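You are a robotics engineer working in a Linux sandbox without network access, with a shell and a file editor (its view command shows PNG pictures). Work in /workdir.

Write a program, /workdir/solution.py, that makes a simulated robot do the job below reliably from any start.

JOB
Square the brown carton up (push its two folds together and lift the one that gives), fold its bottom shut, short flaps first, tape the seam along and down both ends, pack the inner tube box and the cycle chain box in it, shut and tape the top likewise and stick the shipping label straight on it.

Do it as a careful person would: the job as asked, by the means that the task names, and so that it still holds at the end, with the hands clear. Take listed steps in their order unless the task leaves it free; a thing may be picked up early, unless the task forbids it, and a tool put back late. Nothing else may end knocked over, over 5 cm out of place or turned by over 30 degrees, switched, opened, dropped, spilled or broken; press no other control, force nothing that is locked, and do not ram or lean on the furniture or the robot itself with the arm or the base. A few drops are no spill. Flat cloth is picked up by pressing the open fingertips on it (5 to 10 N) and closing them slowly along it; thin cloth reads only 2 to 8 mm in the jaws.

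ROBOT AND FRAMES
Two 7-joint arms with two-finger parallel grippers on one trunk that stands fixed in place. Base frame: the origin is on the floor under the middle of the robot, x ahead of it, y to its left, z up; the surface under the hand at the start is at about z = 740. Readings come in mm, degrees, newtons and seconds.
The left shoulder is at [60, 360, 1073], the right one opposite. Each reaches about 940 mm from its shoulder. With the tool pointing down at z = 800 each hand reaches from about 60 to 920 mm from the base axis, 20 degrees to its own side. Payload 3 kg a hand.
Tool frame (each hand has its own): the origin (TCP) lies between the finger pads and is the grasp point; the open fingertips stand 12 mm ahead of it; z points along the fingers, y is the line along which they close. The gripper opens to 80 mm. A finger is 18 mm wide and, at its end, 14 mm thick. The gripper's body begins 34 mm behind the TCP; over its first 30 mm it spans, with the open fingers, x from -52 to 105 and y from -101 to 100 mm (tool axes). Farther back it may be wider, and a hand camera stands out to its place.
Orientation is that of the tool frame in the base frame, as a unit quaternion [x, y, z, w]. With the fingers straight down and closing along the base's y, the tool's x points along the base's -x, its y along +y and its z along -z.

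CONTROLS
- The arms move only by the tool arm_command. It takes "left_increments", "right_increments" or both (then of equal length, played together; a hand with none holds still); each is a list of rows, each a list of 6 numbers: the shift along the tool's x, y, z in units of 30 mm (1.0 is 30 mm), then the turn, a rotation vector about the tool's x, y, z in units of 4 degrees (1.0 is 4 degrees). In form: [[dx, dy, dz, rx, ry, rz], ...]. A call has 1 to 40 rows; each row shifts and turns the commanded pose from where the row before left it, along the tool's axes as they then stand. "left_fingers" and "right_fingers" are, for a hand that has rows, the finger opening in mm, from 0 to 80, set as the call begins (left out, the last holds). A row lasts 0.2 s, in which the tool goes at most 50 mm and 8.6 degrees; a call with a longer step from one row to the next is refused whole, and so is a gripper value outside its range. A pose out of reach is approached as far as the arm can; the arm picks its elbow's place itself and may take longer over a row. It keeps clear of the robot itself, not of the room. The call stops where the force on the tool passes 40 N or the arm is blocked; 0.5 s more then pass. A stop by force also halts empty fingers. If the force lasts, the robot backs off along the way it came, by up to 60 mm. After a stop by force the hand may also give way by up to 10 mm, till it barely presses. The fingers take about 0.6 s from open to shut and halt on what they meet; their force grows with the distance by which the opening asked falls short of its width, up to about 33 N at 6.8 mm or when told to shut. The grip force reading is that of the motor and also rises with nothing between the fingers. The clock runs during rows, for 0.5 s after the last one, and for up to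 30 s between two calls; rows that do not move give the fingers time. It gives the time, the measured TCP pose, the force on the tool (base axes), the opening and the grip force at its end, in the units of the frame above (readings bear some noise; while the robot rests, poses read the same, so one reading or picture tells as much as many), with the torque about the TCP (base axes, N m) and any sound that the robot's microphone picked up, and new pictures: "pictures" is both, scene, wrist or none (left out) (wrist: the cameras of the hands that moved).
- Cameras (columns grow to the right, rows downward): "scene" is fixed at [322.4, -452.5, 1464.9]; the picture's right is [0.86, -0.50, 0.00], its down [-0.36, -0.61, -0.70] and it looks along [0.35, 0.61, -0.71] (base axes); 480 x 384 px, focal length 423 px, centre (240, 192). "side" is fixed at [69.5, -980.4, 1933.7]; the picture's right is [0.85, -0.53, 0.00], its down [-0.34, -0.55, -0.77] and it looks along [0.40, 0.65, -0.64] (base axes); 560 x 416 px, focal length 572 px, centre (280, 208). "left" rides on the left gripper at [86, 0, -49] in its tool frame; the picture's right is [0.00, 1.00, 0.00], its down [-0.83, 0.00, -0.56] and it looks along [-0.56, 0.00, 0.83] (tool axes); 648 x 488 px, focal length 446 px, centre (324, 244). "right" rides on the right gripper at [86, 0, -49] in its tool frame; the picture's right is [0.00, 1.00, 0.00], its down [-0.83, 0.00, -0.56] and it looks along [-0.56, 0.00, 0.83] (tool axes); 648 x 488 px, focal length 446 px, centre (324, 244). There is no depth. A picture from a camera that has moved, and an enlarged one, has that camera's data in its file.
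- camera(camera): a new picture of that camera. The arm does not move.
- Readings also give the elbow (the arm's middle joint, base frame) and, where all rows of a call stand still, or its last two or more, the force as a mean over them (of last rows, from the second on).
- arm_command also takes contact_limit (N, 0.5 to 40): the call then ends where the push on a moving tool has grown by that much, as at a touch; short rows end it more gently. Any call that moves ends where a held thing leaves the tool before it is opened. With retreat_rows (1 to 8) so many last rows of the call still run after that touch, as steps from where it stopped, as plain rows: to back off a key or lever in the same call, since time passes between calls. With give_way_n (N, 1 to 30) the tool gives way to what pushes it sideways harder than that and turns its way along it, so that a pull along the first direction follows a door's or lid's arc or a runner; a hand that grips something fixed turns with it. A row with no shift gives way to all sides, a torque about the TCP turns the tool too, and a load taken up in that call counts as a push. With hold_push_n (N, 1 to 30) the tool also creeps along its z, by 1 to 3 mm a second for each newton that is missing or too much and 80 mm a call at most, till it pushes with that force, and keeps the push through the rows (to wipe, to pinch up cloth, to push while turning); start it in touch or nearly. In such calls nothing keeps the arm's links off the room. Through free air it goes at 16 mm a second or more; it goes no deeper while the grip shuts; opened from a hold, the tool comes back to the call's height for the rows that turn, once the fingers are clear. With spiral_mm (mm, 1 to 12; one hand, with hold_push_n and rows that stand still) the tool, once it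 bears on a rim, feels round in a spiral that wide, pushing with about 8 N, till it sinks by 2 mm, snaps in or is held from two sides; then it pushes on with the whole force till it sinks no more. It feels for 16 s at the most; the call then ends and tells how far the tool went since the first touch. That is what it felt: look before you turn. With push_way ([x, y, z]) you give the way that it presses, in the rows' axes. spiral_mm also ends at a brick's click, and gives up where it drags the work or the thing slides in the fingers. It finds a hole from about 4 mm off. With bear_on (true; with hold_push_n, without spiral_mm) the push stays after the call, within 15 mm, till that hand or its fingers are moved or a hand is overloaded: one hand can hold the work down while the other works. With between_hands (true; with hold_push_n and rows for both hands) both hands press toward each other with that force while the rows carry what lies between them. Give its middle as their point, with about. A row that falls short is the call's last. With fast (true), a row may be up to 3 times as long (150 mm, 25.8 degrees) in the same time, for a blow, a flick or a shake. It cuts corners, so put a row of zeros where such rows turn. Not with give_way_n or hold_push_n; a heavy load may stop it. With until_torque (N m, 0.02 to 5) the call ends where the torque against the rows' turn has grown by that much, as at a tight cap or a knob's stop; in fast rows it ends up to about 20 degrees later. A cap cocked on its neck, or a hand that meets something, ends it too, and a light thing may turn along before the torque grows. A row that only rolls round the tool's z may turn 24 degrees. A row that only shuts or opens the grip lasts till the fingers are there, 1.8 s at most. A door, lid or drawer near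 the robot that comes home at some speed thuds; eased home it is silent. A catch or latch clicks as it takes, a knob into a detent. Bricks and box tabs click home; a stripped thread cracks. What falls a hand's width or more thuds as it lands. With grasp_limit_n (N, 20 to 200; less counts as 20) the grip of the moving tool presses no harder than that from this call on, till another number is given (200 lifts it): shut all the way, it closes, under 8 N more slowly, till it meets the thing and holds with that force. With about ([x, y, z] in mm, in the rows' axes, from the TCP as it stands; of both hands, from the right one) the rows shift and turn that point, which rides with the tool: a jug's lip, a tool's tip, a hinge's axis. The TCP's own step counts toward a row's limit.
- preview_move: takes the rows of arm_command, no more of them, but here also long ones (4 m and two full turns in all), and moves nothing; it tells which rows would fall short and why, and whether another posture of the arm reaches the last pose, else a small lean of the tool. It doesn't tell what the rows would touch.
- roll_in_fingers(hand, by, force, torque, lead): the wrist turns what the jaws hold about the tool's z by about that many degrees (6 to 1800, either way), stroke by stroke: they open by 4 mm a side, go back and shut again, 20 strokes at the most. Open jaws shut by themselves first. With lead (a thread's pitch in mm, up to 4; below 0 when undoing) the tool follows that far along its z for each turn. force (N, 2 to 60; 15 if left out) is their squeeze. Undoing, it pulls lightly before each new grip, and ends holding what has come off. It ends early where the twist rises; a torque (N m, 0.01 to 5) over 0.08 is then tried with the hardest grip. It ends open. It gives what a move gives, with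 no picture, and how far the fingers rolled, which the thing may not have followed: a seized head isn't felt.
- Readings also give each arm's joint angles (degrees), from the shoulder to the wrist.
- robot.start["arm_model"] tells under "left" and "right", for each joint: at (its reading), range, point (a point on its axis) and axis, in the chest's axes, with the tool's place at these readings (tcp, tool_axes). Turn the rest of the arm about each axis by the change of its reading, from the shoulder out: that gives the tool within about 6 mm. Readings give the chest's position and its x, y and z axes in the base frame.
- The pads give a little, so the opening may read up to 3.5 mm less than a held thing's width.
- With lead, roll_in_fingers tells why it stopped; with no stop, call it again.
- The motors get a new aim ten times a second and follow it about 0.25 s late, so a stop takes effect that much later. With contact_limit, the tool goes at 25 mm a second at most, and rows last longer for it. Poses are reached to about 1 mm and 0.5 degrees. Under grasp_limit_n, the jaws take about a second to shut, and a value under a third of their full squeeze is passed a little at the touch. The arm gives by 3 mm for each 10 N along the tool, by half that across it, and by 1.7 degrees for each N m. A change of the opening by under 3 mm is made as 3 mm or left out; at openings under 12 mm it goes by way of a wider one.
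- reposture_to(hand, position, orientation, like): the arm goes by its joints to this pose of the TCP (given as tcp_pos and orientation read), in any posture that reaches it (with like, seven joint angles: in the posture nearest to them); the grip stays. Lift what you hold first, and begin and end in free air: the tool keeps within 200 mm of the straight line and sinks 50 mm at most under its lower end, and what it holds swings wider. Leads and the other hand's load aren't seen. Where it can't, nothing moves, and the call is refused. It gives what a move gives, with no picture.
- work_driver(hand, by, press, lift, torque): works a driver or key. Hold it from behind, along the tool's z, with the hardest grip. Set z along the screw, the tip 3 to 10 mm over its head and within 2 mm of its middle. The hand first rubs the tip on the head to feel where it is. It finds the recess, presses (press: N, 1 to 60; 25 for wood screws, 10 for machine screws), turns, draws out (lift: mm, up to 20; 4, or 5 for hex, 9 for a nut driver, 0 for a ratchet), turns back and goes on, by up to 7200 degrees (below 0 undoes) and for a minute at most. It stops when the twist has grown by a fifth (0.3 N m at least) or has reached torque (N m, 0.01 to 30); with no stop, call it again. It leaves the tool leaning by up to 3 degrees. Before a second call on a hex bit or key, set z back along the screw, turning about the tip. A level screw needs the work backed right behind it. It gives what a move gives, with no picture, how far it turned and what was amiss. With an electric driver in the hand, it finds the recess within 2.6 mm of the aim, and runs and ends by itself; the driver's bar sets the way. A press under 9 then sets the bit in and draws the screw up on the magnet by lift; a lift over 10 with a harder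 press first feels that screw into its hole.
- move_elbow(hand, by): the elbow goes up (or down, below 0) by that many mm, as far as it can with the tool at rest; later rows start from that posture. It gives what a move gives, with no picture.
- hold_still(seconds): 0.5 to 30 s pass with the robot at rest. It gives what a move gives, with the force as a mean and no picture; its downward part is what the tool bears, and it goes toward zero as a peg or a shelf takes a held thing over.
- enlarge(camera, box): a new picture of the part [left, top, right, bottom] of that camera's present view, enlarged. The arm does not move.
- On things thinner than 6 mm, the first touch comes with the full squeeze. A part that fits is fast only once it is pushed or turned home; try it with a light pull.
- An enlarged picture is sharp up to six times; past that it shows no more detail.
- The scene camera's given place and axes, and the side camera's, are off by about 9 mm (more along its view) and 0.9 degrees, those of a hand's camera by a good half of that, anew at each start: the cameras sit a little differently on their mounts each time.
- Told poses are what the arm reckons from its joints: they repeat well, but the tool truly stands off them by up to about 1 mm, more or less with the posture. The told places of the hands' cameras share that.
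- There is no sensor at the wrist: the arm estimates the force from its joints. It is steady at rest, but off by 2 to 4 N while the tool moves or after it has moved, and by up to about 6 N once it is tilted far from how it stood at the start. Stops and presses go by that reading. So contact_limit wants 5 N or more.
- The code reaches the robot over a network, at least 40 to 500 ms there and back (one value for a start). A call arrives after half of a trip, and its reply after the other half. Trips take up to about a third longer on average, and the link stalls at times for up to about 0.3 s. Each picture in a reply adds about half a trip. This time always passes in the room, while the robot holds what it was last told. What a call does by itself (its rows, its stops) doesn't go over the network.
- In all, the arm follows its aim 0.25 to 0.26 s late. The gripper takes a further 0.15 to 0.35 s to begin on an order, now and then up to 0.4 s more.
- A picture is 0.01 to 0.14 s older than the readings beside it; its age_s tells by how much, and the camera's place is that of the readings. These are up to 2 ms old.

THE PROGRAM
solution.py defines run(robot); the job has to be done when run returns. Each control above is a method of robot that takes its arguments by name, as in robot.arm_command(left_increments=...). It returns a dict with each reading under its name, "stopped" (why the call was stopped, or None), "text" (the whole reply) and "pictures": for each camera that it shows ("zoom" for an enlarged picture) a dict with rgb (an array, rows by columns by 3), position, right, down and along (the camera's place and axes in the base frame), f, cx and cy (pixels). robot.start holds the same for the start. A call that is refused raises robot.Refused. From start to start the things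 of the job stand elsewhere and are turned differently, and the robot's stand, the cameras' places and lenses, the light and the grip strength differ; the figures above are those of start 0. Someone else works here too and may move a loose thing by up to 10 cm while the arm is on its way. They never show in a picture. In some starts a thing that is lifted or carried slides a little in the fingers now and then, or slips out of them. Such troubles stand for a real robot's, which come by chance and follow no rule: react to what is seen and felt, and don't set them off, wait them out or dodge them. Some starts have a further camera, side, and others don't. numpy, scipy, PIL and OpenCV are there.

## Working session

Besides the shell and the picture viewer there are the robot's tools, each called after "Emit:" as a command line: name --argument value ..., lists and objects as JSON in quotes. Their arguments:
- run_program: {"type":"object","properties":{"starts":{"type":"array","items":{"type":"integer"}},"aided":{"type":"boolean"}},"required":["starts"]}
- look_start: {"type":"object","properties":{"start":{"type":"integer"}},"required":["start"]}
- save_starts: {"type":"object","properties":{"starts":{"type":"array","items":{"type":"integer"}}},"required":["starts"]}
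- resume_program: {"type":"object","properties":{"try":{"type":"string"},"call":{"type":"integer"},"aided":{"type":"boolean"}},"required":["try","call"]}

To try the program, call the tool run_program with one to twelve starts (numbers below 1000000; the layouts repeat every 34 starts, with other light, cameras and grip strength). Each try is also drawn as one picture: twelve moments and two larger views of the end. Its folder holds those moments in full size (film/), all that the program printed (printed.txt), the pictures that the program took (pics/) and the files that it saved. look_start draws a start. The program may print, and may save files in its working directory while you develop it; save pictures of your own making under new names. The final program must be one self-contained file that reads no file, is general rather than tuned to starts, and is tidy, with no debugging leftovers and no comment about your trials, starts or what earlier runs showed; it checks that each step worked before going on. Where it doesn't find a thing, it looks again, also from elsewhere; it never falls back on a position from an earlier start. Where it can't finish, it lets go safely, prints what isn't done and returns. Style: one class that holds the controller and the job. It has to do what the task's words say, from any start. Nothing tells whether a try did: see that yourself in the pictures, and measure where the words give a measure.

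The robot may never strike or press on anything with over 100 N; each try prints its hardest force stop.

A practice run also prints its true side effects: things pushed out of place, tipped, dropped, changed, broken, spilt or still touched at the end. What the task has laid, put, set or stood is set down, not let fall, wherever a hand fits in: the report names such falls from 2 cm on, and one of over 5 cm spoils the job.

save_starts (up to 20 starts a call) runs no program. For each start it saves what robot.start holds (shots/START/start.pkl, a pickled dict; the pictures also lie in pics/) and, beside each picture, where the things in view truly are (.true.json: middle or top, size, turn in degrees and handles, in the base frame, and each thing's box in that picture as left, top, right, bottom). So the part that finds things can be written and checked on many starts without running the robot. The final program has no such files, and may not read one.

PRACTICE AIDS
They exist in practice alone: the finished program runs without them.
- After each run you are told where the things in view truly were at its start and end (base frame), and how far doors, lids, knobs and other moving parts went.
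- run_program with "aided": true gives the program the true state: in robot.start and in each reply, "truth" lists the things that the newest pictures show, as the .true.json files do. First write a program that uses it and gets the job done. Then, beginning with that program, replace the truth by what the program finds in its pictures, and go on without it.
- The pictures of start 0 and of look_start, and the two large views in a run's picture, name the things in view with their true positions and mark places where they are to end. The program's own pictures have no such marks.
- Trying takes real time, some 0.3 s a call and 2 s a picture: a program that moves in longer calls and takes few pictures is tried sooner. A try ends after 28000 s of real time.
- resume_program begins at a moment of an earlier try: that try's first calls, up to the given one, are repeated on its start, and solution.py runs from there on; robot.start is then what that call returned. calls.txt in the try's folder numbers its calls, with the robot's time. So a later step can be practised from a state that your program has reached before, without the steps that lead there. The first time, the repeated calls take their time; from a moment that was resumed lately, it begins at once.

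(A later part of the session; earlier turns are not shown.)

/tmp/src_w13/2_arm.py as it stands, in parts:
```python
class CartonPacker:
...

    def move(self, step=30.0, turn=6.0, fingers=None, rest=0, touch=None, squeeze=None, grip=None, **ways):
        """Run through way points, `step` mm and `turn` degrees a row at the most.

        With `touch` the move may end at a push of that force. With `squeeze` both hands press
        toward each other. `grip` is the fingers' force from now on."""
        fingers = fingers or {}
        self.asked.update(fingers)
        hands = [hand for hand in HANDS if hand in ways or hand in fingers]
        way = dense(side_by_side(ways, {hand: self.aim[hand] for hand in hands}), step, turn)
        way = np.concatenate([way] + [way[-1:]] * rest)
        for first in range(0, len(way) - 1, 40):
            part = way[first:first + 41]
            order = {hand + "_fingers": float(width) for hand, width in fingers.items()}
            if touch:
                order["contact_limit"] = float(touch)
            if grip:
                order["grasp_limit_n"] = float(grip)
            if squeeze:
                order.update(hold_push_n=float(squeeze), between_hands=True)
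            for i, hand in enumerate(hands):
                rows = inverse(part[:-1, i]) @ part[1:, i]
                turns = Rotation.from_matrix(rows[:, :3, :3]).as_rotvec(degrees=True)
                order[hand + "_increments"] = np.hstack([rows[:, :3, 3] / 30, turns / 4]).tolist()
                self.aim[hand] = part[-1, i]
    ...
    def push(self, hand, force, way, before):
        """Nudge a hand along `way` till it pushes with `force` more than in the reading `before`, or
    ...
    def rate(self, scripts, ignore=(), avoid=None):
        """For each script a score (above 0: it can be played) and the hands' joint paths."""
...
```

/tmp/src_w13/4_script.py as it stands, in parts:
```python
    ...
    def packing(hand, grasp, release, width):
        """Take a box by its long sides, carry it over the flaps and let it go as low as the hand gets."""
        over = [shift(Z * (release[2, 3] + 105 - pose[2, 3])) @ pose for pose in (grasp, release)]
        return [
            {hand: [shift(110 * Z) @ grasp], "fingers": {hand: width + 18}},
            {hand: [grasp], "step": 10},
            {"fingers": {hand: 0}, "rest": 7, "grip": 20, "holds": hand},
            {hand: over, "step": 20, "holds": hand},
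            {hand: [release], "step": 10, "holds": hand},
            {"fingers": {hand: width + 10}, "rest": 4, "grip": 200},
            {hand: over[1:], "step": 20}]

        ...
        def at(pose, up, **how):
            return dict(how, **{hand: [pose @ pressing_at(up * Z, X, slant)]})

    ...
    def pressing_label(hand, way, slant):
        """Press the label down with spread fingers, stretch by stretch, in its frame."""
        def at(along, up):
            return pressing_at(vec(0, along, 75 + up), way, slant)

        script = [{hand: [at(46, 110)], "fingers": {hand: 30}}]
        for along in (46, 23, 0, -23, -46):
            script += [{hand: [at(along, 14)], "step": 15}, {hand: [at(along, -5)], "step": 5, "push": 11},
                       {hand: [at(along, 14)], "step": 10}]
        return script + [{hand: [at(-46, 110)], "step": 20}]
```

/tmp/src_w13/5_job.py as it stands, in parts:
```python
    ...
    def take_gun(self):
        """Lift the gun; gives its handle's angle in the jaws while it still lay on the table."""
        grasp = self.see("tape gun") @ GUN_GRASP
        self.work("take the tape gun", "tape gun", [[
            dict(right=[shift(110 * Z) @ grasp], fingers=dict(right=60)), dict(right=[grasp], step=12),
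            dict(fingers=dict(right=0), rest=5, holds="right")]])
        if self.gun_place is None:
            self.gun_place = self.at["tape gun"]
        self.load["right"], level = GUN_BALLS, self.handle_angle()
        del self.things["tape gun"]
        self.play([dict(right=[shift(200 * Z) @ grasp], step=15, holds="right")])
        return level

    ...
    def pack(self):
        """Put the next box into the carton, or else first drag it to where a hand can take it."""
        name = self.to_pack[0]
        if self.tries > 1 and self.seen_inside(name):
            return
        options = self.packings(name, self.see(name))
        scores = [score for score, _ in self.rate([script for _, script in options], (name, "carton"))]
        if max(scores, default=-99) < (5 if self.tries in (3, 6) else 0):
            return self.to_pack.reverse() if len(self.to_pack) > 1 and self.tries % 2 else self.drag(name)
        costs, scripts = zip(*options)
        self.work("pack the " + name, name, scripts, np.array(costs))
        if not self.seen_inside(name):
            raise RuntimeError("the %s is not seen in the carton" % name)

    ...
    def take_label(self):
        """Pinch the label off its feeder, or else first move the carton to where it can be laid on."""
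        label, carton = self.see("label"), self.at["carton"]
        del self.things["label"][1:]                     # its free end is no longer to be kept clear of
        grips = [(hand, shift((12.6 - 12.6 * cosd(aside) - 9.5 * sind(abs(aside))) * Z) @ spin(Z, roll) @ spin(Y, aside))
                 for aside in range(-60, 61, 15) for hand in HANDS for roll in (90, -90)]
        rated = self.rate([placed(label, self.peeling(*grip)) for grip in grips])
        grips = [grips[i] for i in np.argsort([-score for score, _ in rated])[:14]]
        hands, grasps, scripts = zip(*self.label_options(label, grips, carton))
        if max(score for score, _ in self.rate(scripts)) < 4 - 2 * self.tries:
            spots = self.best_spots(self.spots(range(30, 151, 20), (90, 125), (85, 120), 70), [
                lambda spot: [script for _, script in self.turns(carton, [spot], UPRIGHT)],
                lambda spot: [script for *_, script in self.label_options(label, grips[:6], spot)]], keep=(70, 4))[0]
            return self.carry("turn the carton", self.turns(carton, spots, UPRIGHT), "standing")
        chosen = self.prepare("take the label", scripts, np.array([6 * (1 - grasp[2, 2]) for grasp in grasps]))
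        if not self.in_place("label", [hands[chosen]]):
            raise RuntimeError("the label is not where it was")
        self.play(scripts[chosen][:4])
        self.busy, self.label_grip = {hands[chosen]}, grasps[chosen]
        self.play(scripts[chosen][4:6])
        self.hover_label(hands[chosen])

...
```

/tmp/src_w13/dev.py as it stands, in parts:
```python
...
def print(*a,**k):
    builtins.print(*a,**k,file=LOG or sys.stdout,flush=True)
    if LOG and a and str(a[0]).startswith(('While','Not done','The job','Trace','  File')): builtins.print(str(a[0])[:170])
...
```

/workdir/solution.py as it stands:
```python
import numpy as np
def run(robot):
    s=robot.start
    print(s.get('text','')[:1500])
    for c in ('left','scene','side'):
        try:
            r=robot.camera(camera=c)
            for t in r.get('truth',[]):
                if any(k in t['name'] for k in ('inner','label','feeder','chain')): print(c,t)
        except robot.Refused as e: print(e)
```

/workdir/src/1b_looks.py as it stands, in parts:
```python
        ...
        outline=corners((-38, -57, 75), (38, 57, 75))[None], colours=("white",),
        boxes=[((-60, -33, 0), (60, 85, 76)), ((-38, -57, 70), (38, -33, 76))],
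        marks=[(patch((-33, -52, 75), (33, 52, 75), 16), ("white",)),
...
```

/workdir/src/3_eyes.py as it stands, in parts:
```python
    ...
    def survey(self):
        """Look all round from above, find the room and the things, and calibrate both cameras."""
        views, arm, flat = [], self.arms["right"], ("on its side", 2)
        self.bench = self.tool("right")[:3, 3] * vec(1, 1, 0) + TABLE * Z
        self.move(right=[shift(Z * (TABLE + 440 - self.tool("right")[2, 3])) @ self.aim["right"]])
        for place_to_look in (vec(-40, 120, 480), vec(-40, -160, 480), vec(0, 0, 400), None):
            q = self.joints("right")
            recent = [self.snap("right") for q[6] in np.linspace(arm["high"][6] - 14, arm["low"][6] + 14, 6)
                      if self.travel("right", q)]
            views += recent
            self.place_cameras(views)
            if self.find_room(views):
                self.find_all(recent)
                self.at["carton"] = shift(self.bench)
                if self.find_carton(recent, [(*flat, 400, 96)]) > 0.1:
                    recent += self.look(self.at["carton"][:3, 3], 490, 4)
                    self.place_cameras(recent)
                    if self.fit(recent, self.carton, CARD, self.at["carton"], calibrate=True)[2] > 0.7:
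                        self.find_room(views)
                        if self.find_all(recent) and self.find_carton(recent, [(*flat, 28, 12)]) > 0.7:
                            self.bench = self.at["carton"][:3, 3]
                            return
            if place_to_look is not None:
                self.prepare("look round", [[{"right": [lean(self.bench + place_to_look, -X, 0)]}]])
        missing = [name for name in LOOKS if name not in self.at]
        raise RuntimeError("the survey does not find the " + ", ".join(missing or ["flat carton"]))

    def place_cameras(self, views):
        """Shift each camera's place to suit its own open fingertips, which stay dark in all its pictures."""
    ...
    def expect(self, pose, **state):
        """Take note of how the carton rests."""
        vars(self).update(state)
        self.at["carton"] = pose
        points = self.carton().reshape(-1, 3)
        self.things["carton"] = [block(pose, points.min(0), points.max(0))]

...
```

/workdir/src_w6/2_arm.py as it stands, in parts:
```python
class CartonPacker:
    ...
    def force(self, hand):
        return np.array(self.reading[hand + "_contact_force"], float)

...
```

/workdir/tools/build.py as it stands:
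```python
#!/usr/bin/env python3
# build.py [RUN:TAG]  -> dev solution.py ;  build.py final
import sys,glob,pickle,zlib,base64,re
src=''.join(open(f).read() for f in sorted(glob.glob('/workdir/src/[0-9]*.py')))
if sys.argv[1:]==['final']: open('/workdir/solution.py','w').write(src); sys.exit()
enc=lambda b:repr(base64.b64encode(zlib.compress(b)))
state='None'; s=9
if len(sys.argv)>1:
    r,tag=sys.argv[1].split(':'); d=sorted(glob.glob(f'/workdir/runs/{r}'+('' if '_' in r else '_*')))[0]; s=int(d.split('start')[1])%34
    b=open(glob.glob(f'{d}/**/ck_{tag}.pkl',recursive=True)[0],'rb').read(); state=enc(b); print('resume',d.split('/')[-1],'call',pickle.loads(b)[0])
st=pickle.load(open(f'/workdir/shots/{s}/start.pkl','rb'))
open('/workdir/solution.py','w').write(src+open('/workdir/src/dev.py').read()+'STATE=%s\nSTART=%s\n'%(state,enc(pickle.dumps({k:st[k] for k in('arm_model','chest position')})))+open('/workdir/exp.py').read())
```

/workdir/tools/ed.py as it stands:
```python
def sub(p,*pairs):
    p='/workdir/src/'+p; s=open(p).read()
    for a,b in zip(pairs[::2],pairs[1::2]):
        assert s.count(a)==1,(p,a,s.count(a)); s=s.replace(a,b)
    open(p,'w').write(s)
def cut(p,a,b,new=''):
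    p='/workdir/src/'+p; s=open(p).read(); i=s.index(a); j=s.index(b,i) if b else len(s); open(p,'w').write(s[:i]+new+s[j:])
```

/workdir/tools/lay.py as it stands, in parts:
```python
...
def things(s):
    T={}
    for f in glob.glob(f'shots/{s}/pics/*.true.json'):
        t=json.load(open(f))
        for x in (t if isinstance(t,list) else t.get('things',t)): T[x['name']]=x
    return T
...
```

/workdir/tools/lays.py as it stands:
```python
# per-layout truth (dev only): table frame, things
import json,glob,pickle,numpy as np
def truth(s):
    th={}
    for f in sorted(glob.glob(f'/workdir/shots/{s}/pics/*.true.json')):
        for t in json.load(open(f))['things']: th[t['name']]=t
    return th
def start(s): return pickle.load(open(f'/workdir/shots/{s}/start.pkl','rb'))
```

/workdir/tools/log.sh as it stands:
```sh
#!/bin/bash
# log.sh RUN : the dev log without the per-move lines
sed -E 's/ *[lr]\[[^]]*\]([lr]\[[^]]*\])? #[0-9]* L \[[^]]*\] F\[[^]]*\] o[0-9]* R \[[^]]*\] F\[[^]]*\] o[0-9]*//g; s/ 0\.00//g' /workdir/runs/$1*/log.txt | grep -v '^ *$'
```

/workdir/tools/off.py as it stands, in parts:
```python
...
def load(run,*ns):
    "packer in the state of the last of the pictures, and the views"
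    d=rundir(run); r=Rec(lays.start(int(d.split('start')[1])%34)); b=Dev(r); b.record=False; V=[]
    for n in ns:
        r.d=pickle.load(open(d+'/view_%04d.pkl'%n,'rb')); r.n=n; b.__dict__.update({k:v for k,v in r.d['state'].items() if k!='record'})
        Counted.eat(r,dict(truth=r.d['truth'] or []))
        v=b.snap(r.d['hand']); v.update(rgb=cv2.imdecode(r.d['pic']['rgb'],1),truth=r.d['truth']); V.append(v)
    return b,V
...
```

```bash
cd /workdir; FLAT=1 python3 tools/recal.py | cut -c1-130; grep -h -o "left wall middle [^;]*turned to [0-9.-]*" /dev/null; python3 - <<'E'
import glob,json,collections
c=collections.Counter()
for f in glob.glob('/workdir/shots/*/pics/*scene*.true.json')+glob.glob('/workdir/shots/*/*scene*.true.json'):
    d=json.load(open(f)); d=d if isinstance(d,list) else d.get('things',d)
    for t in d:
        if t.get('name','').endswith(('left wall','right wall')): c[t.get('now')]+=1
print(c)
E
```

```text
152 sh0 -2.3 q 0.99 0.99 sh 1.6 | l old [1.1 1.4 1.8] new [1.3 1.6 2.1] | r old [5.  4.  2.7] new [2.7 2.7 2.8]
149 sh0 -0.3 q 0.98 0.98 sh 1.7 | l old [2.6 1.8 0.8] new [1.9 1.  1.3] | r old [1.5 1.3 1.6] new [1.6 1.3 1.1]
146 sh0 -1.5 q 0.99 0.99 sh 1.8 | l old [5.4 3.5 2.1] new [1.5 1.1 1.1] | r old [4.8 3.9 3.5] new [1.8 1.5 1.3]
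142 sh0 5.8 q 1.00 1.00 sh 2.0 | l old [1.2 1.  0.8] new [1.4 0.4 1. ] | r old [4.5 3.1 2.6] new [1.4 1.2 1.2]
117 sh0 1.9 q 0.98 0.98 sh 2.2 | l old [6.1 6.6 7.9] new [1.6 0.7 1. ] | r old [10.3  7.4  3.8] new [1.6 1.6 1.7]
113 sh0 0.2 q 0.96 0.96 sh 2.0 | l old [4.5 3.1 3.4] new [1.7 0.7 1. ] | r old [4.3 4.2 4. ] new [1.2 1.1 1.1]
110 sh0 1.5 q 0.99 1.00 sh 1.9 | l old [8.  7.2 8.1] new [1.5 0.7 1.3] | r old [12.   9.3  6. ] new [2.  2.  2.1]
104 sh0 3.2 q 0.97 0.98 sh 1.6 | l old [7.1 6.  7. ] new [1.4 1.  1.4] | r old [9.  9.2 9.4] new [1.6 1.5 1.3]
95 sh0 0.5 q 0.98 0.98 sh 1.9 | l old [5.2 3.6 2. ] new [1.6 0.8 1.2] | r old [6.1 5.5 5.6] new [1.5 1.2 0.8]
59 sh0 2.5 q 0.97 0.97 sh 1.7 | l old [6.3 4.8 4.8] new [1.8 0.6 1.8] | r old [6.7 6.2 5.7] new [2.3 2.1 1.9]
57 sh0 0.3 q 1.00 1.00 sh 2.1 | l old [4.6 4.6 4.9] new [2.3 1.2 0.4] | r old [4.  3.8 3.5] new [0.9 0.9 0.8]
56 sh0 0.2 q 1.00 0.99 sh 2.1 | l old [2.4 2.2 2. ] new [2.4 1.6 1.1] | r old [3.2 2.7 2.2] new [2.7 2.5 2.3]
54 sh0 0.7 q 0.96 0.96 sh 1.9 | l old [2.4 2.1 1.7] new [1.7 1.2 2.2] | r old [2.7 2.5 2.3] new [2.2 2.  1.8]
24 sh0 0.1 q 0.99 1.00 sh 1.8 | l old [1.4 0.9 0.5] new [1.7 0.8 1.5] | r old [1.2 0.6 0.4] new [1.3 1.2 1.6]
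63 sh0 -0.3 q 0.96 0.98 sh 2.0 | l old [6.9 5.1 2.9] new [1.8 1.3 1.7] | r old [3.4 2.1 0.4] new [1.8 1.3 1.1]
61 sh0 0.6 q 0.96 0.97 sh 1.8 | l old [4.3 3.2 1.8] new [1.5 1.2 1.5] | r old [3.2 2.3 1.5] new [2.9 2.  1.2]
51 sh0 0.3 q 0.99 0.99 sh 1.8 | l old [3.1 3.  3.3] new [1.9 1.  1.6] | r old [4.1 3.7 3.3] new [0.4 0.5 0.6]
46 sh0 2.1 q 0.99 0.99 sh 1.9 | l old [2.6 1.7 0.7] new [2.2 1.3 1. ] | r old [3.  1.9 0.8] new [1.8 1.5 1.2]
38 sh0 2.7 q 1.00 1.00 sh 1.9 | l old [1.5 0.7 1.1] new [1.7 0.7 1.1] | r old [4.3 3.6 2.6] new [2.  2.2 2.5]
35 sh0 0.9 q 0.99 0.99 sh 2.0 | l old [3.5 2.7 2.1] new [2.5 1.8 2.5] | r old [2.1 1.3 0.8] new [0.6 0.4 0.3]
[[5.  4.2 3.8]
 [1.8 1.4 1.5]] [[12.   9.3  9.4]
 [ 2.9  2.7  2.8]]
Counter({2.0: 51})
```

```bash
cd /workdir; python3 - <<'E'
import sys; sys.path.insert(0,'tools')
from ed import *
sub('3_eyes.py','''                    self.place_cameras(recent)
''','''                    self.place_cameras(recent)
                    self.expect(self.at["carton"], shear=2.0, flaps=np.zeros(4))
''')
E
tools/log.sh 098_start146 | sed -n '74,100p' | cut -c1-260; echo; tools/log.sh 098_start149 | grep -A14 "taping the top" | cut -c1-420 | head -50
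```

```text
== taping the top #550 t1192 cpu164
  turn the carton: 7/30 score 20 #552 {104/110}{141/141}   !stop #561 L [640 134 834] F[ 2  0 -2] o28 R [505 -93 831] F[ 1 -2 -2] o36
[] [ -5.   36.   27.6 109.5 -25.4  41.1 -71.1] [ 26.3  19.7   4.4 133.1  -4.2  27.7 -36.5]
While taping the top, a move fell short: stopped in row 20 (left hand): the held thing left the tool; the commanded pose is now the measured one; looking again.
    C q0.97 standing (573,20|115.4) sh 88 [51 53 83 81]  err [ 0.9  0.6 -0.2] Ktf=53 ftf=52 lw=92 rw=92 #571
== taping the top #571 t1242 cpu172
  turn the carton: 3/30 score 19 #575 {119/126}{124/124}
    C q0.94 standing (562,20|84.1) sh 88 [54 52 82 84]  err [ 1.4 -1.  -0.2] Ktf=53 ftf=52 lw=92 rw=92 #593
== taping the top #593 t1285 cpu179
<tape  [-0.6  0. ] -0.3>  take the tape gun: 0/1 score 20 #604 {134/134}(h 3.0)  tape the seam: 0/9 score 11 #614 (gun [0.3 0.4 0.1])(h 3.3){243/278}[l 16.9>16.9 +0mm o-1.0](rip1)[r 6.8>6.8 +0mm o+0.2](rip1)(rip1)(rip1)[r 7.8>10.3 +1mm o+0.0](rip1)(rip6)(rip1)
    C q0.91 standing (562,19|84.4) sh 88 [88 83 91 84]  err [ 1.5 -0.  -0.2] lw=92 rw=92 #654
== inspecting the top's tape #654 t1423 cpu183
 0.20/0.00 0.10/0.04 -0.06/0.17 -0.16/0.29 0.45/-0.05 0.44/-0.05 0.37/-0.07 0.36/-0.05 0.35/-0.06 0.40/-0.04 0.71/-0.21 0.73/-0.13
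    C q0.86 standing (562,20|84.3) sh 88 [90 90 90 90]  err [ 1.5 -1.3 -0.2] lw=92 rw=92 #667
== taking the label #667 t1442 cpu183
<label [ 2.6 -2.3] -0.4>  take the label: 2/56 score 9 #674 {43/89}While taking the label, the label is not where it was; looking again.
    C q0.92 standing (562,20|84.3) sh 88 [90 90 90 90]  err [ 0.9 -1.  -0.2] lw=92 rw=92 #682
== taking the label #682 t1464 cpu185
<label [ 2.8 -2.7] -0.2>  take the label: 2/56 score 9 #689 {38/88}  carry the label over: 2/4 score 9 #697 
    C q0.65 standing (563,20|84.8) sh 87 [90 90 90 90]  err [ 0.2 -1.4 -0.2] lw=92 rw=92 #705
    C q0.65 standing (563,20|84.8) sh 87 [90 90 90 90]  err [ 0.2 -1.4 -0.2] lw=92 rw=92 #705
== sticking the label on #705 t1507 cpu188
  carry the label over: 2/4 score 5 #705 
    TWIST 0.8 [-3.5  0.3 -0.4] sag [20.7] share 0.47 #711
  carry the label over: 2/4 score 5 #711 {188/189}  hold the label down: 2/4 score 4 #717 [r 10.0>10.0 +0mm o-0.4]== pressing the label down #725 t1542 cpu189
  press the label down: 0/8 score 20 #737 [l 7.7>11.0 +1mm o+0.1][l 12.3>12.3 +0mm o+0.1][l 14.5>10.4 -2mm o+0.3][l 9.8>9.8 +0mm o+0.3][l 12.2>12.2 +0mm o+0.3]LABEL 0.0 [36.4 22.5 20. ] -95.0
The job is done.

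== taping the top #423 t1027 cpu171
  turn the carton: 6/30 score 19 #426 {116/116}{138/138}
    C q0.87 standing (564,17|89.8) sh 88 [54 53 87 85]  err [ 0.   0.6 -0.2] Ktf=53 ftf=53 lw=92 rw=92 #444
== taping the top #444 t1076 cpu178
<tape  [-0.1 -1.5] 0.5>  take the tape gun: 0/1 score 19 #454 {123/123}(h 3.8)  tape the seam: 0/9 score 11 #487 (gun [ 0.6 -0.4  0.6])(h 4.8){278/287}[l 16.9>16.9 +0mm o-1.6](rip3 snap2)[r 3.3>3.3 +0mm o+0.4](rip3 snap2)(rip1)(rip1)[r 9.8>9.8 +0mm o+0.0](rip1)(rip5)(rip2)[l 23.0>23.0 +0mm o+0.4](rip1)[r 9.5>5.6 -3mm o+1.0](rip1 snap1)(snap1)  put the tape gun back: 0/1 score 19 #525 {125/126}
    C q0.91 standing (564,17|89.7) sh 88 [84 83 90 91]  err [ 0.7  1.  -0.2] lw=92 rw=92 #538
== inspecting the top's tape #538 t1258 cpu182
 0.17/0.02 0.09/0.08 -0.04/0.19 -0.14/0.27 0.33/-0.06 0.43/-0.07 0.61/-0.11 0.61/-0.13 0.61/-0.11 0.63/-0.16 0.89/-0.21 0.03/-0.01While inspecting the top's tape, a stretch of the seam or of an end is bare; looking again.
    C q0.93 standing (564,18|89.8) sh 88 [85 84 91 92]  err [ 0.8  0.4 -0.2] lw=92 rw=92 #553
== taping the top #553 t1280 cpu183
<tape  [-0.2 -1. ] 0.6>  take the tape gun: 0/1 score 19 #563 {126/126}(h 2.7)  tape the seam: 0/9 score 11 #584 (gun [-0.1 -0.2 -0. ])(h 4.4){178/193}[l 16.8>16.8 +0mm o+0.4](rip1)[r 3.9>3.9 +0mm o+0.4](rip1)(rip1)(rip1)[r 10.1>10.1 +0mm o+0.0](rip1)(rip6)(rip1)[l 23.8>23.8 +0mm o+0.0](rip1)[r 4.8>4.8 +0mm o+0.4](rip3 snap1)(snap1)  put the tape gun back: 0/1 score 19 #620 {127/127}
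    C q0.94 standing (564,17|89.8) sh 88 [85 81 90 86]  err [ 1.   1.1 -0.2] lw=92 rw=92 #634
== inspecting the top's tape #634 t1446 cpu186
 0.20/-0.01 0.10/0.06 -0.08/0.21 -0.15/0.30 0.37/-0.06 0.43/-0.06 0.59/-0.15 0.58/-0.15 0.48/-0.11 0.45/-0.10 0.86/-0.18 0.83/-0.17
    C q0.88 standing (564,17|89.9) sh 87 [90 90 90 90]  err [ 1.1  1.1 -0.2] lw=92 rw=92 #649
== taking the label #649 t1473 cpu187
<label [1.7 0.6] 0.6>  take the label: 3/56 score 7 #658 {78/82}  carry the label over: 2/4 score 6 #667 
    C q0.85 standing (564,17|90.3) sh 87 [91 90 90 90]  err [ 1.   0.9 -0.2] lw=92 rw=92 #676
== sticking the label on #676 t1528 cpu189
  carry the label over: 3/4 score 8 #677 
    TWIST 0.8 [ 5.1 -2.1  5.1] sag [18.6] share 0.47 #684
  carry the label over: 2/4 score 8 #684 {114/114}  hold the label down: 2/4 score 4 #690 [r 12.5>12.5 +0mm o+0.0]== pressing the label down #698 t1571 cpu189
  press the label down: 4/8 score 20 #706 [r 10.8>10.8 +0mm o+0.0][r 10.4>10.4 +0mm o+0.0][r 10.4>10.4 +0mm o+0.0][r 13.6>11.6 -1mm o+0.0][r 9.1>9.1 +0mm o+0.0]LABEL 1.2 [34.3 18.4 20. ] -89.0
The job is done.
```

```bash
cd /workdir; for d in runs/09[0178]_* runs/089_*; do grep -h "^While\|^Not" $d/log.txt | cut -c1-130 | sed "s|^|$(basename $d) |"; done | grep -v "label is not where"
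```

```text
090_start24 While inspecting the bottom's tape, the flaps stand open; looking again.
090_start24 While packing the inner tube box, a move fell short: stopped in row 10 (right hand): the force on the tool passed its limit at 56 
090_start24 While packing the inner tube box, a move fell short: stopped in row 11 (right hand): the force on the tool passed its limit at 58 
090_start24 While packing the inner tube box, a move fell short: stopped in row 10 (right hand): the force on the tool passed its limit at 52 
090_start24 While packing the inner tube box, a move fell short: stopped in row 10 (right hand): the force on the tool passed its limit at 53 
090_start24 While packing the inner tube box, a move fell short: stopped in row 10 (right hand): the force on the tool passed its limit at 54 
090_start24 While packing the inner tube box, a move fell short: stopped in row 11 (right hand): the force on the tool passed its limit at 48 
090_start24 While packing the inner tube box, a move fell short: stopped in row 11 (right hand): the force on the tool passed its limit at 57 
090_start24 While packing the inner tube box, a move fell short: stopped in row 10 (right hand): the force on the tool passed its limit at 52 
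090_start24 Not done: packing the inner tube box and what follows it (it failed again and again).
090_start51 While taping the top, a move fell short: stopped in row 9 (left hand): the held thing left the tool; the commanded pose is now the
090_start51 While taping the top, a move fell short: stopped in row 8 (left hand): the held thing left the tool; the commanded pose is now the
090_start61 Not done: taking the label and what follows it (the carton is not made out).
091_start54 While packing the cycle chain box, a move fell short: stopped in row 2 (left hand): the force on the tool passed its limit at 40 N
091_start57 While taping the top, a move fell short: stopped in row 10 (right hand): the held thing left the tool; the commanded pose is now t
091_start95 While inspecting the bottom's tape, the flaps stand open; looking again.
091_start95 While taping the bottom, a move fell short: stopped in row 14 (right hand): the held thing left the tool; the commanded pose is no
091_start95 While inspecting the bottom's tape, the flaps stand open; looking again.
091_start95 Not done: taping the top and what follows it (it failed again and again).
098_start110 While packing the cycle chain box, a move fell short: stopped in row 5 (left hand): the held thing left the tool; the commanded po
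098_start113 While taping the top, a move fell short: stopped in row 26 (right hand): the held thing left the tool; the commanded pose is now t
098_start117 While squaring the carton, a move fell short: stopped in row 10 (right hand): the force on the tool passed its limit at 40 N (the 
098_start117 While backing off, a move fell short: stopped in row 3 (left hand): the force on the tool passed its limit at 40 N (the readings a
098_start117 While packing the inner tube box, a move fell short: stopped in row 1 (left hand): the force on the tool passed its limit at 123 N
098_start117 While taping the top, a move fell short: stopped in row 8 (right hand): the force on the tool passed its limit at 40 N (the readin
098_start117 While pressing the label down, a move fell short: stopped in row 4 (left hand): the force on the tool passed its limit at 40 N (th
098_start117 While pressing the label down, a move fell short: stopped in row 4 (left hand): the force on the tool passed its limit at 40 N (th
098_start146 While packing the inner tube box, a move fell short: stopped in row 11 (left hand): the force on the tool passed its limit at 50 N
098_start146 While packing the inner tube box, a move fell short: stopped in row 11 (left hand): the force on the tool passed its limit at 47 N
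098_start146 While packing the inner tube box, a move fell short: stopped in row 11 (left hand): the force on the tool passed its limit at 47 N
098_start146 While packing the inner tube box, a move fell short: stopped in row 11 (left hand): the force on the tool passed its limit at 47 N
098_start146 While taping the top, a move fell short: stopped in row 20 (left hand): the held thing left the tool; the commanded pose is now th
098_start152 While taping the bottom, a move through the air was stopped: stopped (right hand): the held thing left the tool; the commanded pos
098_start152 While taping the bottom, a move fell short: stopped in row 12 (right hand): the held thing left the tool; the commanded pose is no
098_start152 While packing the cycle chain box, a move fell short: stopped in row 11 (left hand): the force on the tool passed its limit at 40 
089_start24 While standing the carton up, bottom uppermost, the arms find no way to stand the carton up; looking again.
089_start24 While standing the carton up, bottom uppermost, the arms find no way to stand the carton up; looking again.
089_start24 While standing the carton up, bottom uppermost, the arms find no way to stand the carton up; looking again.
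089_start24 While standing the carton up, bottom uppermost, the arms find no way to stand the carton up; looking again.
089_start24 While standing the carton up, bottom uppermost, the arms find no way to stand the carton up; looking again.
089_start24 While standing the carton up, bottom uppermost, the arms find no way to stand the carton up; looking again.
089_start24 While standing the carton up, bottom uppermost, the arms find no way to stand the carton up; looking again.
089_start24 While standing the carton up, bottom uppermost, the arms find no way to stand the carton up; looking again.
089_start24 Not done: standing the carton up, bottom uppermost and what follows it (it failed again and again).
089_start35 While taking the label, a move fell short: stopped in row 3 (right hand): the held thing left the tool; the commanded pose is now 
089_start38 While packing the inner tube box, a move fell short: stopped in row 6 (left hand): the held thing left the tool; the commanded pos
089_start38 While taping the top, a move fell short: stopped in row 3 (left hand): the held thing left the tool; the commanded pose is now the
089_start51 While taping the bottom, a move fell short: stopped in row 5 (right hand): the held thing left the tool; the commanded pose is now
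089_start51 While taping the bottom, a move through the air was stopped: stopped (right hand): the held thing left the tool; the commanded pos
089_start51 While putting the tape gun back, the arms find no way to take the tape gun; looking again.
089_start51 While putting the tape gun back, the arms find no way to take the tape gun; looking again.
089_start51 While putting the tape gun back, the arms find no way to take the tape gun; looking again.
089_start51 While putting the tape gun back, the arms find no way to take the tape gun; looking again.
089_start51 While putting the tape gun back, the arms find no way to take the tape gun; looking again.
089_start51 While putting the tape gun back, the arms find no way to take the tape gun; looking again.
089_start51 While putting the tape gun back, the arms find no way to take the tape gun; looking again.
089_start51 Not done: putting the tape gun back and what follows it (it failed again and again).
089_start61 While standing the carton up, bottom uppermost, a move through the air was stopped: stopped (left hand): the force on the tool pas
089_start61 While standing the carton up, bottom uppermost, a move through the air was stopped: stopped (left hand): the force on the tool pas
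089_start61 While standing the carton up, bottom uppermost, a move through the air was stopped: stopped (left hand): the force on the tool pas
089_start61 While standing the carton up, bottom uppermost, a move through the air was stopped: stopped (left hand): the force on the tool pas
089_start61 While standing the carton up, bottom uppermost, a move through the air was stopped: stopped (left hand): the force on the tool pas
089_start61 While standing the carton up, bottom uppermost, a move through the air was stopped: stopped (left hand): the force on the tool pas
089_start61 While standing the carton up, bottom uppermost, a move through the air was stopped: stopped (left hand): the force on the tool pas
089_start61 While standing the carton up, bottom uppermost, a move through the air was stopped: stopped (left hand): the force on the tool pas
089_start61 Not done: standing the carton up, bottom uppermost and what follows it (it failed again and again).grep: runs/097_start95/log.txt: No such file or directory
```

```bash
cd /workdir; python3 - <<'E'
import sys; sys.path.insert(0,'tools')
from ed import *
sub('2_arm.py','''    def move(self, step=30.0, turn=6.0, fingers=None, rest=0, touch=None, squeeze=None, grip=None, **ways):''',
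'''    def move(self, step=30.0, turn=6.0, fingers=None, rest=0, touch=None, wary=False, squeeze=None, grip=None,
             **ways):''',
'''        With `touch` the move may end at a push of that force. With `squeeze` both hands press
        toward each other. `grip` is the fingers' force from now on."""''',
'''        With `touch` the move may end at a push of that force, and a `wary` one fails at a light
        push. With `squeeze` both hands press toward each other. `grip` is the fingers' force from now on."""''',
'''            if touch:
                order["contact_limit"] = float(touch)
''','''            if touch or wary:
                order["contact_limit"] = float(touch or 12)
''')
sub('1b_looks.py','''        boxes=[((-60, -33, 0), (60, 85, 76)), ((-38, -57, 70), (38, -33, 76))],''',
'''        boxes=[((-60, -33, 0), (60, 85, 76)), ((-66, -39, 0), (66, 91, 76)), ((-51, -63, 60), (51, -33, 76))],''')
sub('4_script.py','''            {hand: [grasp], "step": 10},
            {"fingers": {hand: 0}, "rest": 7''','''            {hand: [grasp], "step": 5, "wary": True},
            {"fingers": {hand: 0}, "rest": 7''',
'''{hand: [at(along, -5)], "step": 5, "push": 11}''','''{hand: [at(along, -3)], "step": 3, "push": 11}''')
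sub('5_job.py','''dict(right=[grasp], step=12),
            dict(fingers=dict(right=0), rest=5, holds="right")]])''','''dict(right=[grasp], step=5, wary=True),
            dict(fingers=dict(right=0), rest=5, holds="right")]])''',
'''        scores = [score for score, _ in self.rate([script for _, script in options], (name, "carton"))]
        if max(scores, default=-99) < (5 if self.tries in (3, 6) else 0):
            return self.to_pack.reverse()''','''        rated = self.rate([script for _, script in options], (name, "carton"))
        options = [option for option, (score, _) in zip(options, rated) if score > 4 * (1 < self.tries < 7)]
        if not options:
            return self.to_pack.reverse()''',
'''        del self.things["label"][1:]                     # its free end is no longer to be kept clear of''',
'''        del self.things["label"][1:]                     # only the feeder itself is now to be kept clear of''')
E
cat tools/fake.py | head -70; (python3 tools/fake.py 10 24 > /tmp/f1.txt 2>&1 &) ; python3 tools/fake.py 15 3 > /tmp/f2.txt 2>&1; sleep 20; cut -c1-400 /tmp/f1.txt /tmp/f2.txt
```

```text
# kinematics-only robot: fake.py layouts...  (runs the planning of the whole job with perfect outcomes)
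import sys,glob,os,io,contextlib
os.environ['OMP_NUM_THREADS']=os.environ['OPENBLAS_NUM_THREADS']='1'
sys.path.insert(0,'/workdir/tools')
import lays
exec(''.join(open(f).read() for f in sorted(glob.glob('/workdir/src/[0-9]*.py')))+open('/workdir/src/dev.py').read())
class FakeRobot:
    class Refused(Exception): pass
    def __init__(s,n): s.start=lays.start(n); s.now={k:v for k,v in s.start.items() if k!='pictures'}; s.now['text']=''; s.k=CartonPacker(s); s.n=0
    def set(s,h,q):
        T=s.k.forward(h,q)[0][0]; s.now=dict(s.now,**{h+'_tcp_pos':T[:3,3],h+'_orientation':Rotation.from_matrix(T[:3,:3]).as_quat(),h+'_joint angles':q[0]}); s.k.reading=s.now
    def arm_command(s,**kw):
        s.n+=1
        for h in HANDS:
            if h+'_increments' in kw:
                T=s.k.tool(h); q=s.k.joints(h)[None]
                for r in np.array(kw[h+'_increments']):
                    D=shift(r[:3]*30); D[:3,:3]=Rotation.from_rotvec(r[3:]*4,degrees=True).as_matrix(); T=T@D
                    if r.any(): q,e=s.k.solve(h,T,q,2); assert e[0]<3,'fell short'
                s.set(h,s.k.solve(h,T,q,4)[0]); s.now[h+'_opening']=max(3,kw.get(h+'_fingers',s.now[h+'_opening']))
        return s.now
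    def reposture_to(s,hand,like,**k): s.n+=1; s.set(hand,np.array([like])); return s.now
    def hold_still(s,**k): return s.now
    def camera(s,**k): return s.now
class Fake(Dev):
    def snap(s,hand): s.robot.n+=2; return hand
    def survey(s): s.look(s.bench,490,4)
    def follow_others(s,v): pass
    def in_place(s,*a): return True
    def push(s,*a): return np.eye(4)
    def save(s,t): pass
    def handle_angle(s):
        s.k_h=getattr(s,"k_h",0)+1; return DROOP*(s.tool("right")[2,3]>800)
    def inspect_tape(s):
        top=s.at['carton']@shift((s.rim()+6)*Z); s.tape_laid=False; s.taped=True
        for end in (top,top@spin(Z,180)):
            h=s.look_at_end(end); c=carried(inverse(end)@s.tool(h),vec(86,0,-49))
            if c[1]>-160: s.log+=' [noend]'
            elif norm(c+90*Y)<300: s.log+=' [near]'
    def see_twist(s,h): s.log+='' if len(s.look(carried(s.tool(h)@inverse(s.label_grip),60*Z),380,1))>1 else ' [notwist]'
    def press_label(s): CartonPacker.press_label(s)
    def holds(s,h): return s.asked[h]==0 and (s.inplay or len(s.load[h])>0)
    inplay=False
    def play(s,sc):
        s.inplay=True; Dev.play(s,sc); s.inplay=False; pass
    def find(s,name,views,near,*a):
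        s.mark(name,near); s.log+='' if len(views)>1 or a[0]==70 else ' [1view]'; return True
    def search(s,v,m,near,*a): return near@shift(37*Y*(a[0]==70)),1
    def seen_inside(s,name): return s.packed==name and CartonPacker.seen_inside(s,name)
    packed=None
    def work(s,what,thing,*a):
        r=CartonPacker.work(s,what,thing,*a)
        if what[:4]=='pack': s.packed=thing
        if what[:4]=='drag': s.log+=' DRAG'
        return r
    def fit(s,v,m,c,pose): return pose,(),1
    def find_carton(s,views,*a):
        P=s.at['carton']
        if s.attitude=='standing' and abs(wrap(heading(P)-40))>90: P=P@spin(Z,180)
        s.expect(P); s.log+='' if len(views)>1 else ' [1view]'
        if s.tab(P) not in s.log[-70:]: s.log+=' '+s.tab(P)
        return 1
    def next_step(s): return CartonPacker.next_step(s)
    def tab(s,P): return '(%.0f,%.0f|%.0f)'%(*(inverse(s.table)@P)[:2,3],heading(P))
    def prepare(s,what,*a,**k):
        f=io.StringIO()
        try:
            with contextlib.redirect_stdout(f): i=Dev.prepare(s,what,*a,**k)
        except RuntimeError:
            if what[:5] in('hold ','carry'): s.log+=' no-'+what[:5]; raise
10 #522 168s slid:20 (209,-473|-136) squa:20 (126,-553|-136) stan:19 (145,-505|-15) fold:19 fold:17 turn:19 (145,-465|85) take:20 tape:16 put:19 [near] lay:12 (178,-453|110) stan:19 (99,-505|-0) pack:0 pack:19 fold:17 fold:12 turn:20 (145,-505|85) take:20 tape:11 put:19 take:8 carr:11 carr:11 carr:11 hold:5 pres:20 OK
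24 #610 182s slid:12 (109,-481|-124) squa:4 (110,-486|-124) stan:10 (169,-413|0) fold:20 fold:3 turn:16 (180,-410|85) take:15 tape:3 put:16 lay:11 (165,-454|70) stan:12 (169,-413|0) pack:7 drag:13 DRAG pack:10 fold:19 fold:7 turn:20 (161,-441|78) take:16 tape:2 put:16 take:10 carr:10 carr:11 carr:11 no-hold  pres:20 OK
15 #538 166s slid:13 (187,-501|-124) squa:16 (123,-596|-124) stan:10 (99,-485|0) fold:19 fold:17 turn:19 (195,-565|85) take:19 tape:17 put:15 [near] lay:10 (268,-457|70) stan:18 (195,-445|0) pack:1 pack:18 fold:16 fold:12 turn:20 (141,-565|85) take:20 tape:11 put:13 take:6 carr:7 carr:7 carr:7 hold:5 pres:20 OK
3 #530 183s slid:10 (79,-499|-88) squa:5 (83,-614|-88) stan:18 (99,-595|0) fold:19 fold:17 turn:19 (145,-515|85) take:20 tape:16 put:19 [near] lay:15 (163,-463|110) stan:19 (127,-475|15) pack:20 pack:9 fold:19 fold:12 turn:19 (141,-515|85) take:19 tape:11 put:19 take:3 carr:6 carr:7 carr:7 hold:5 pres:20 OK
```

```bash
cd /workdir; ls runs/098_start149/view_05[3-5]*; python3 tools/off.py 098_start149 3 500 $(ls runs/098_start149/view_05[3-5]* | sed 's/.*view_0//; s/.pkl/p/')
```

```text
runs/098_start149/view_0531.pkl
runs/098_start149/view_0536.pkl
runs/098_start149/view_0538.pkl
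runs/098_start149/view_0543.pkl
runs/098_start149/view_0547.pkl
runs/098_start149/view_0551.pkl
runs/098_start149/view_0553.pkl
runs/098_start149/view_0557.pkl
runs/098_start149/view_0559.pkl
```

View /workdir/v/a.png

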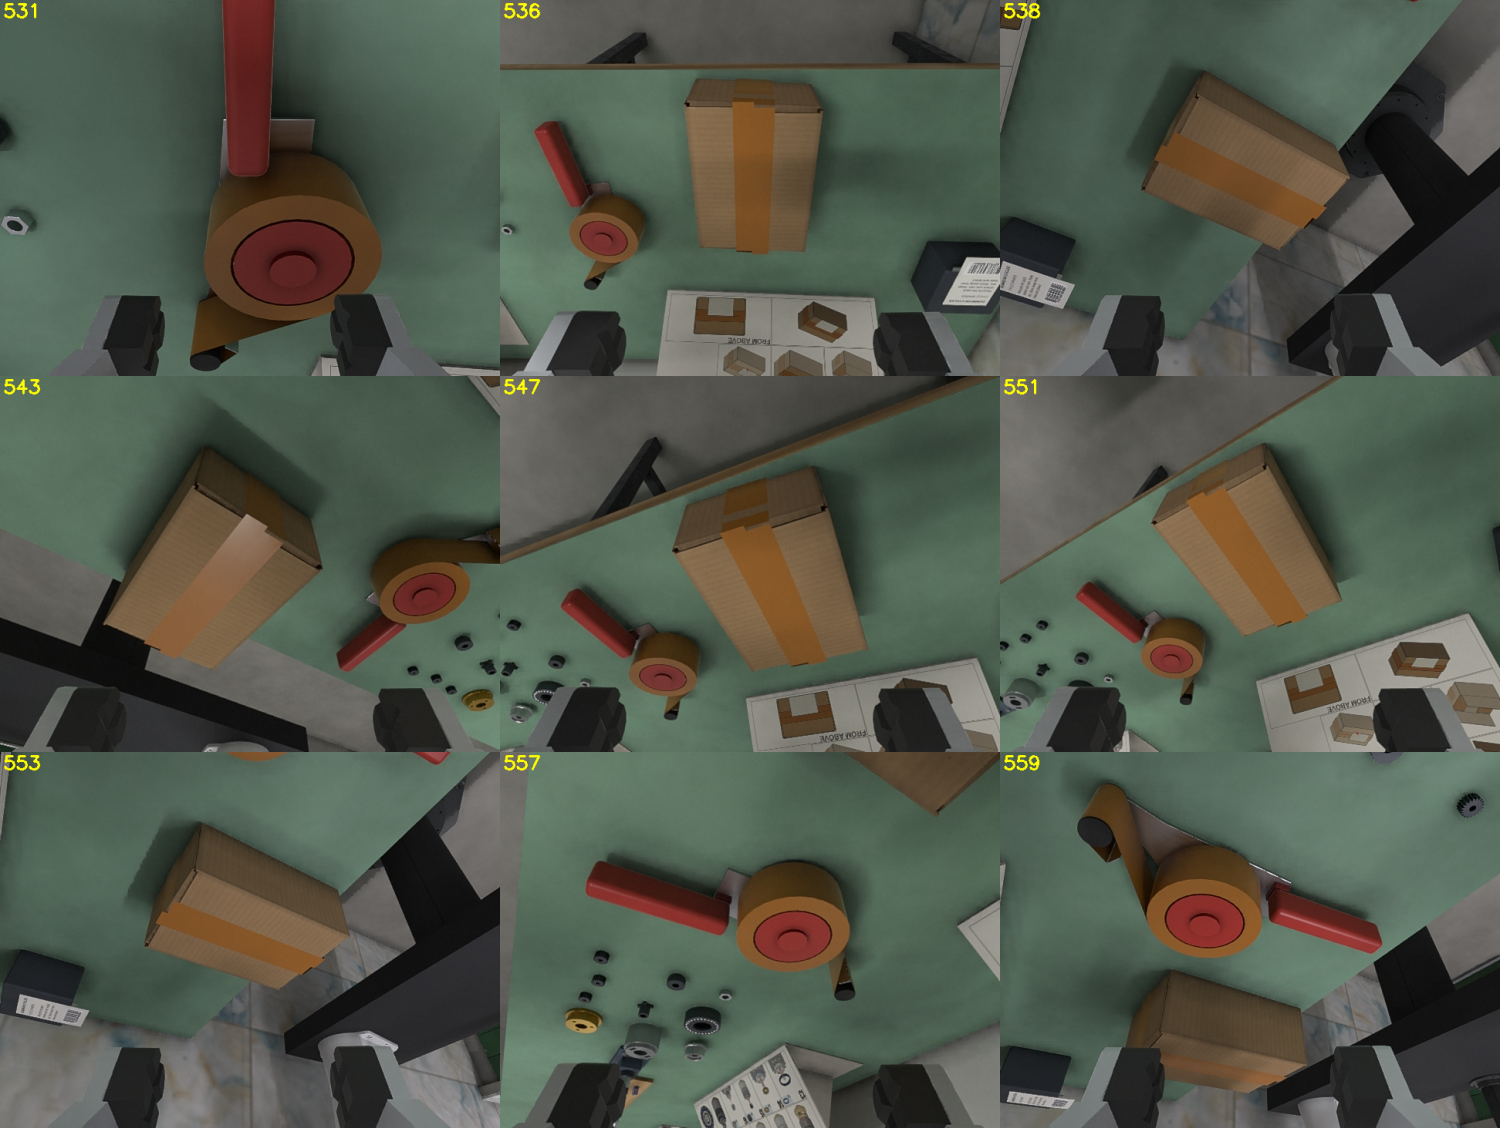

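```bash
cd /workdir
python3 tools/build.py
```

```text
(no output)
```

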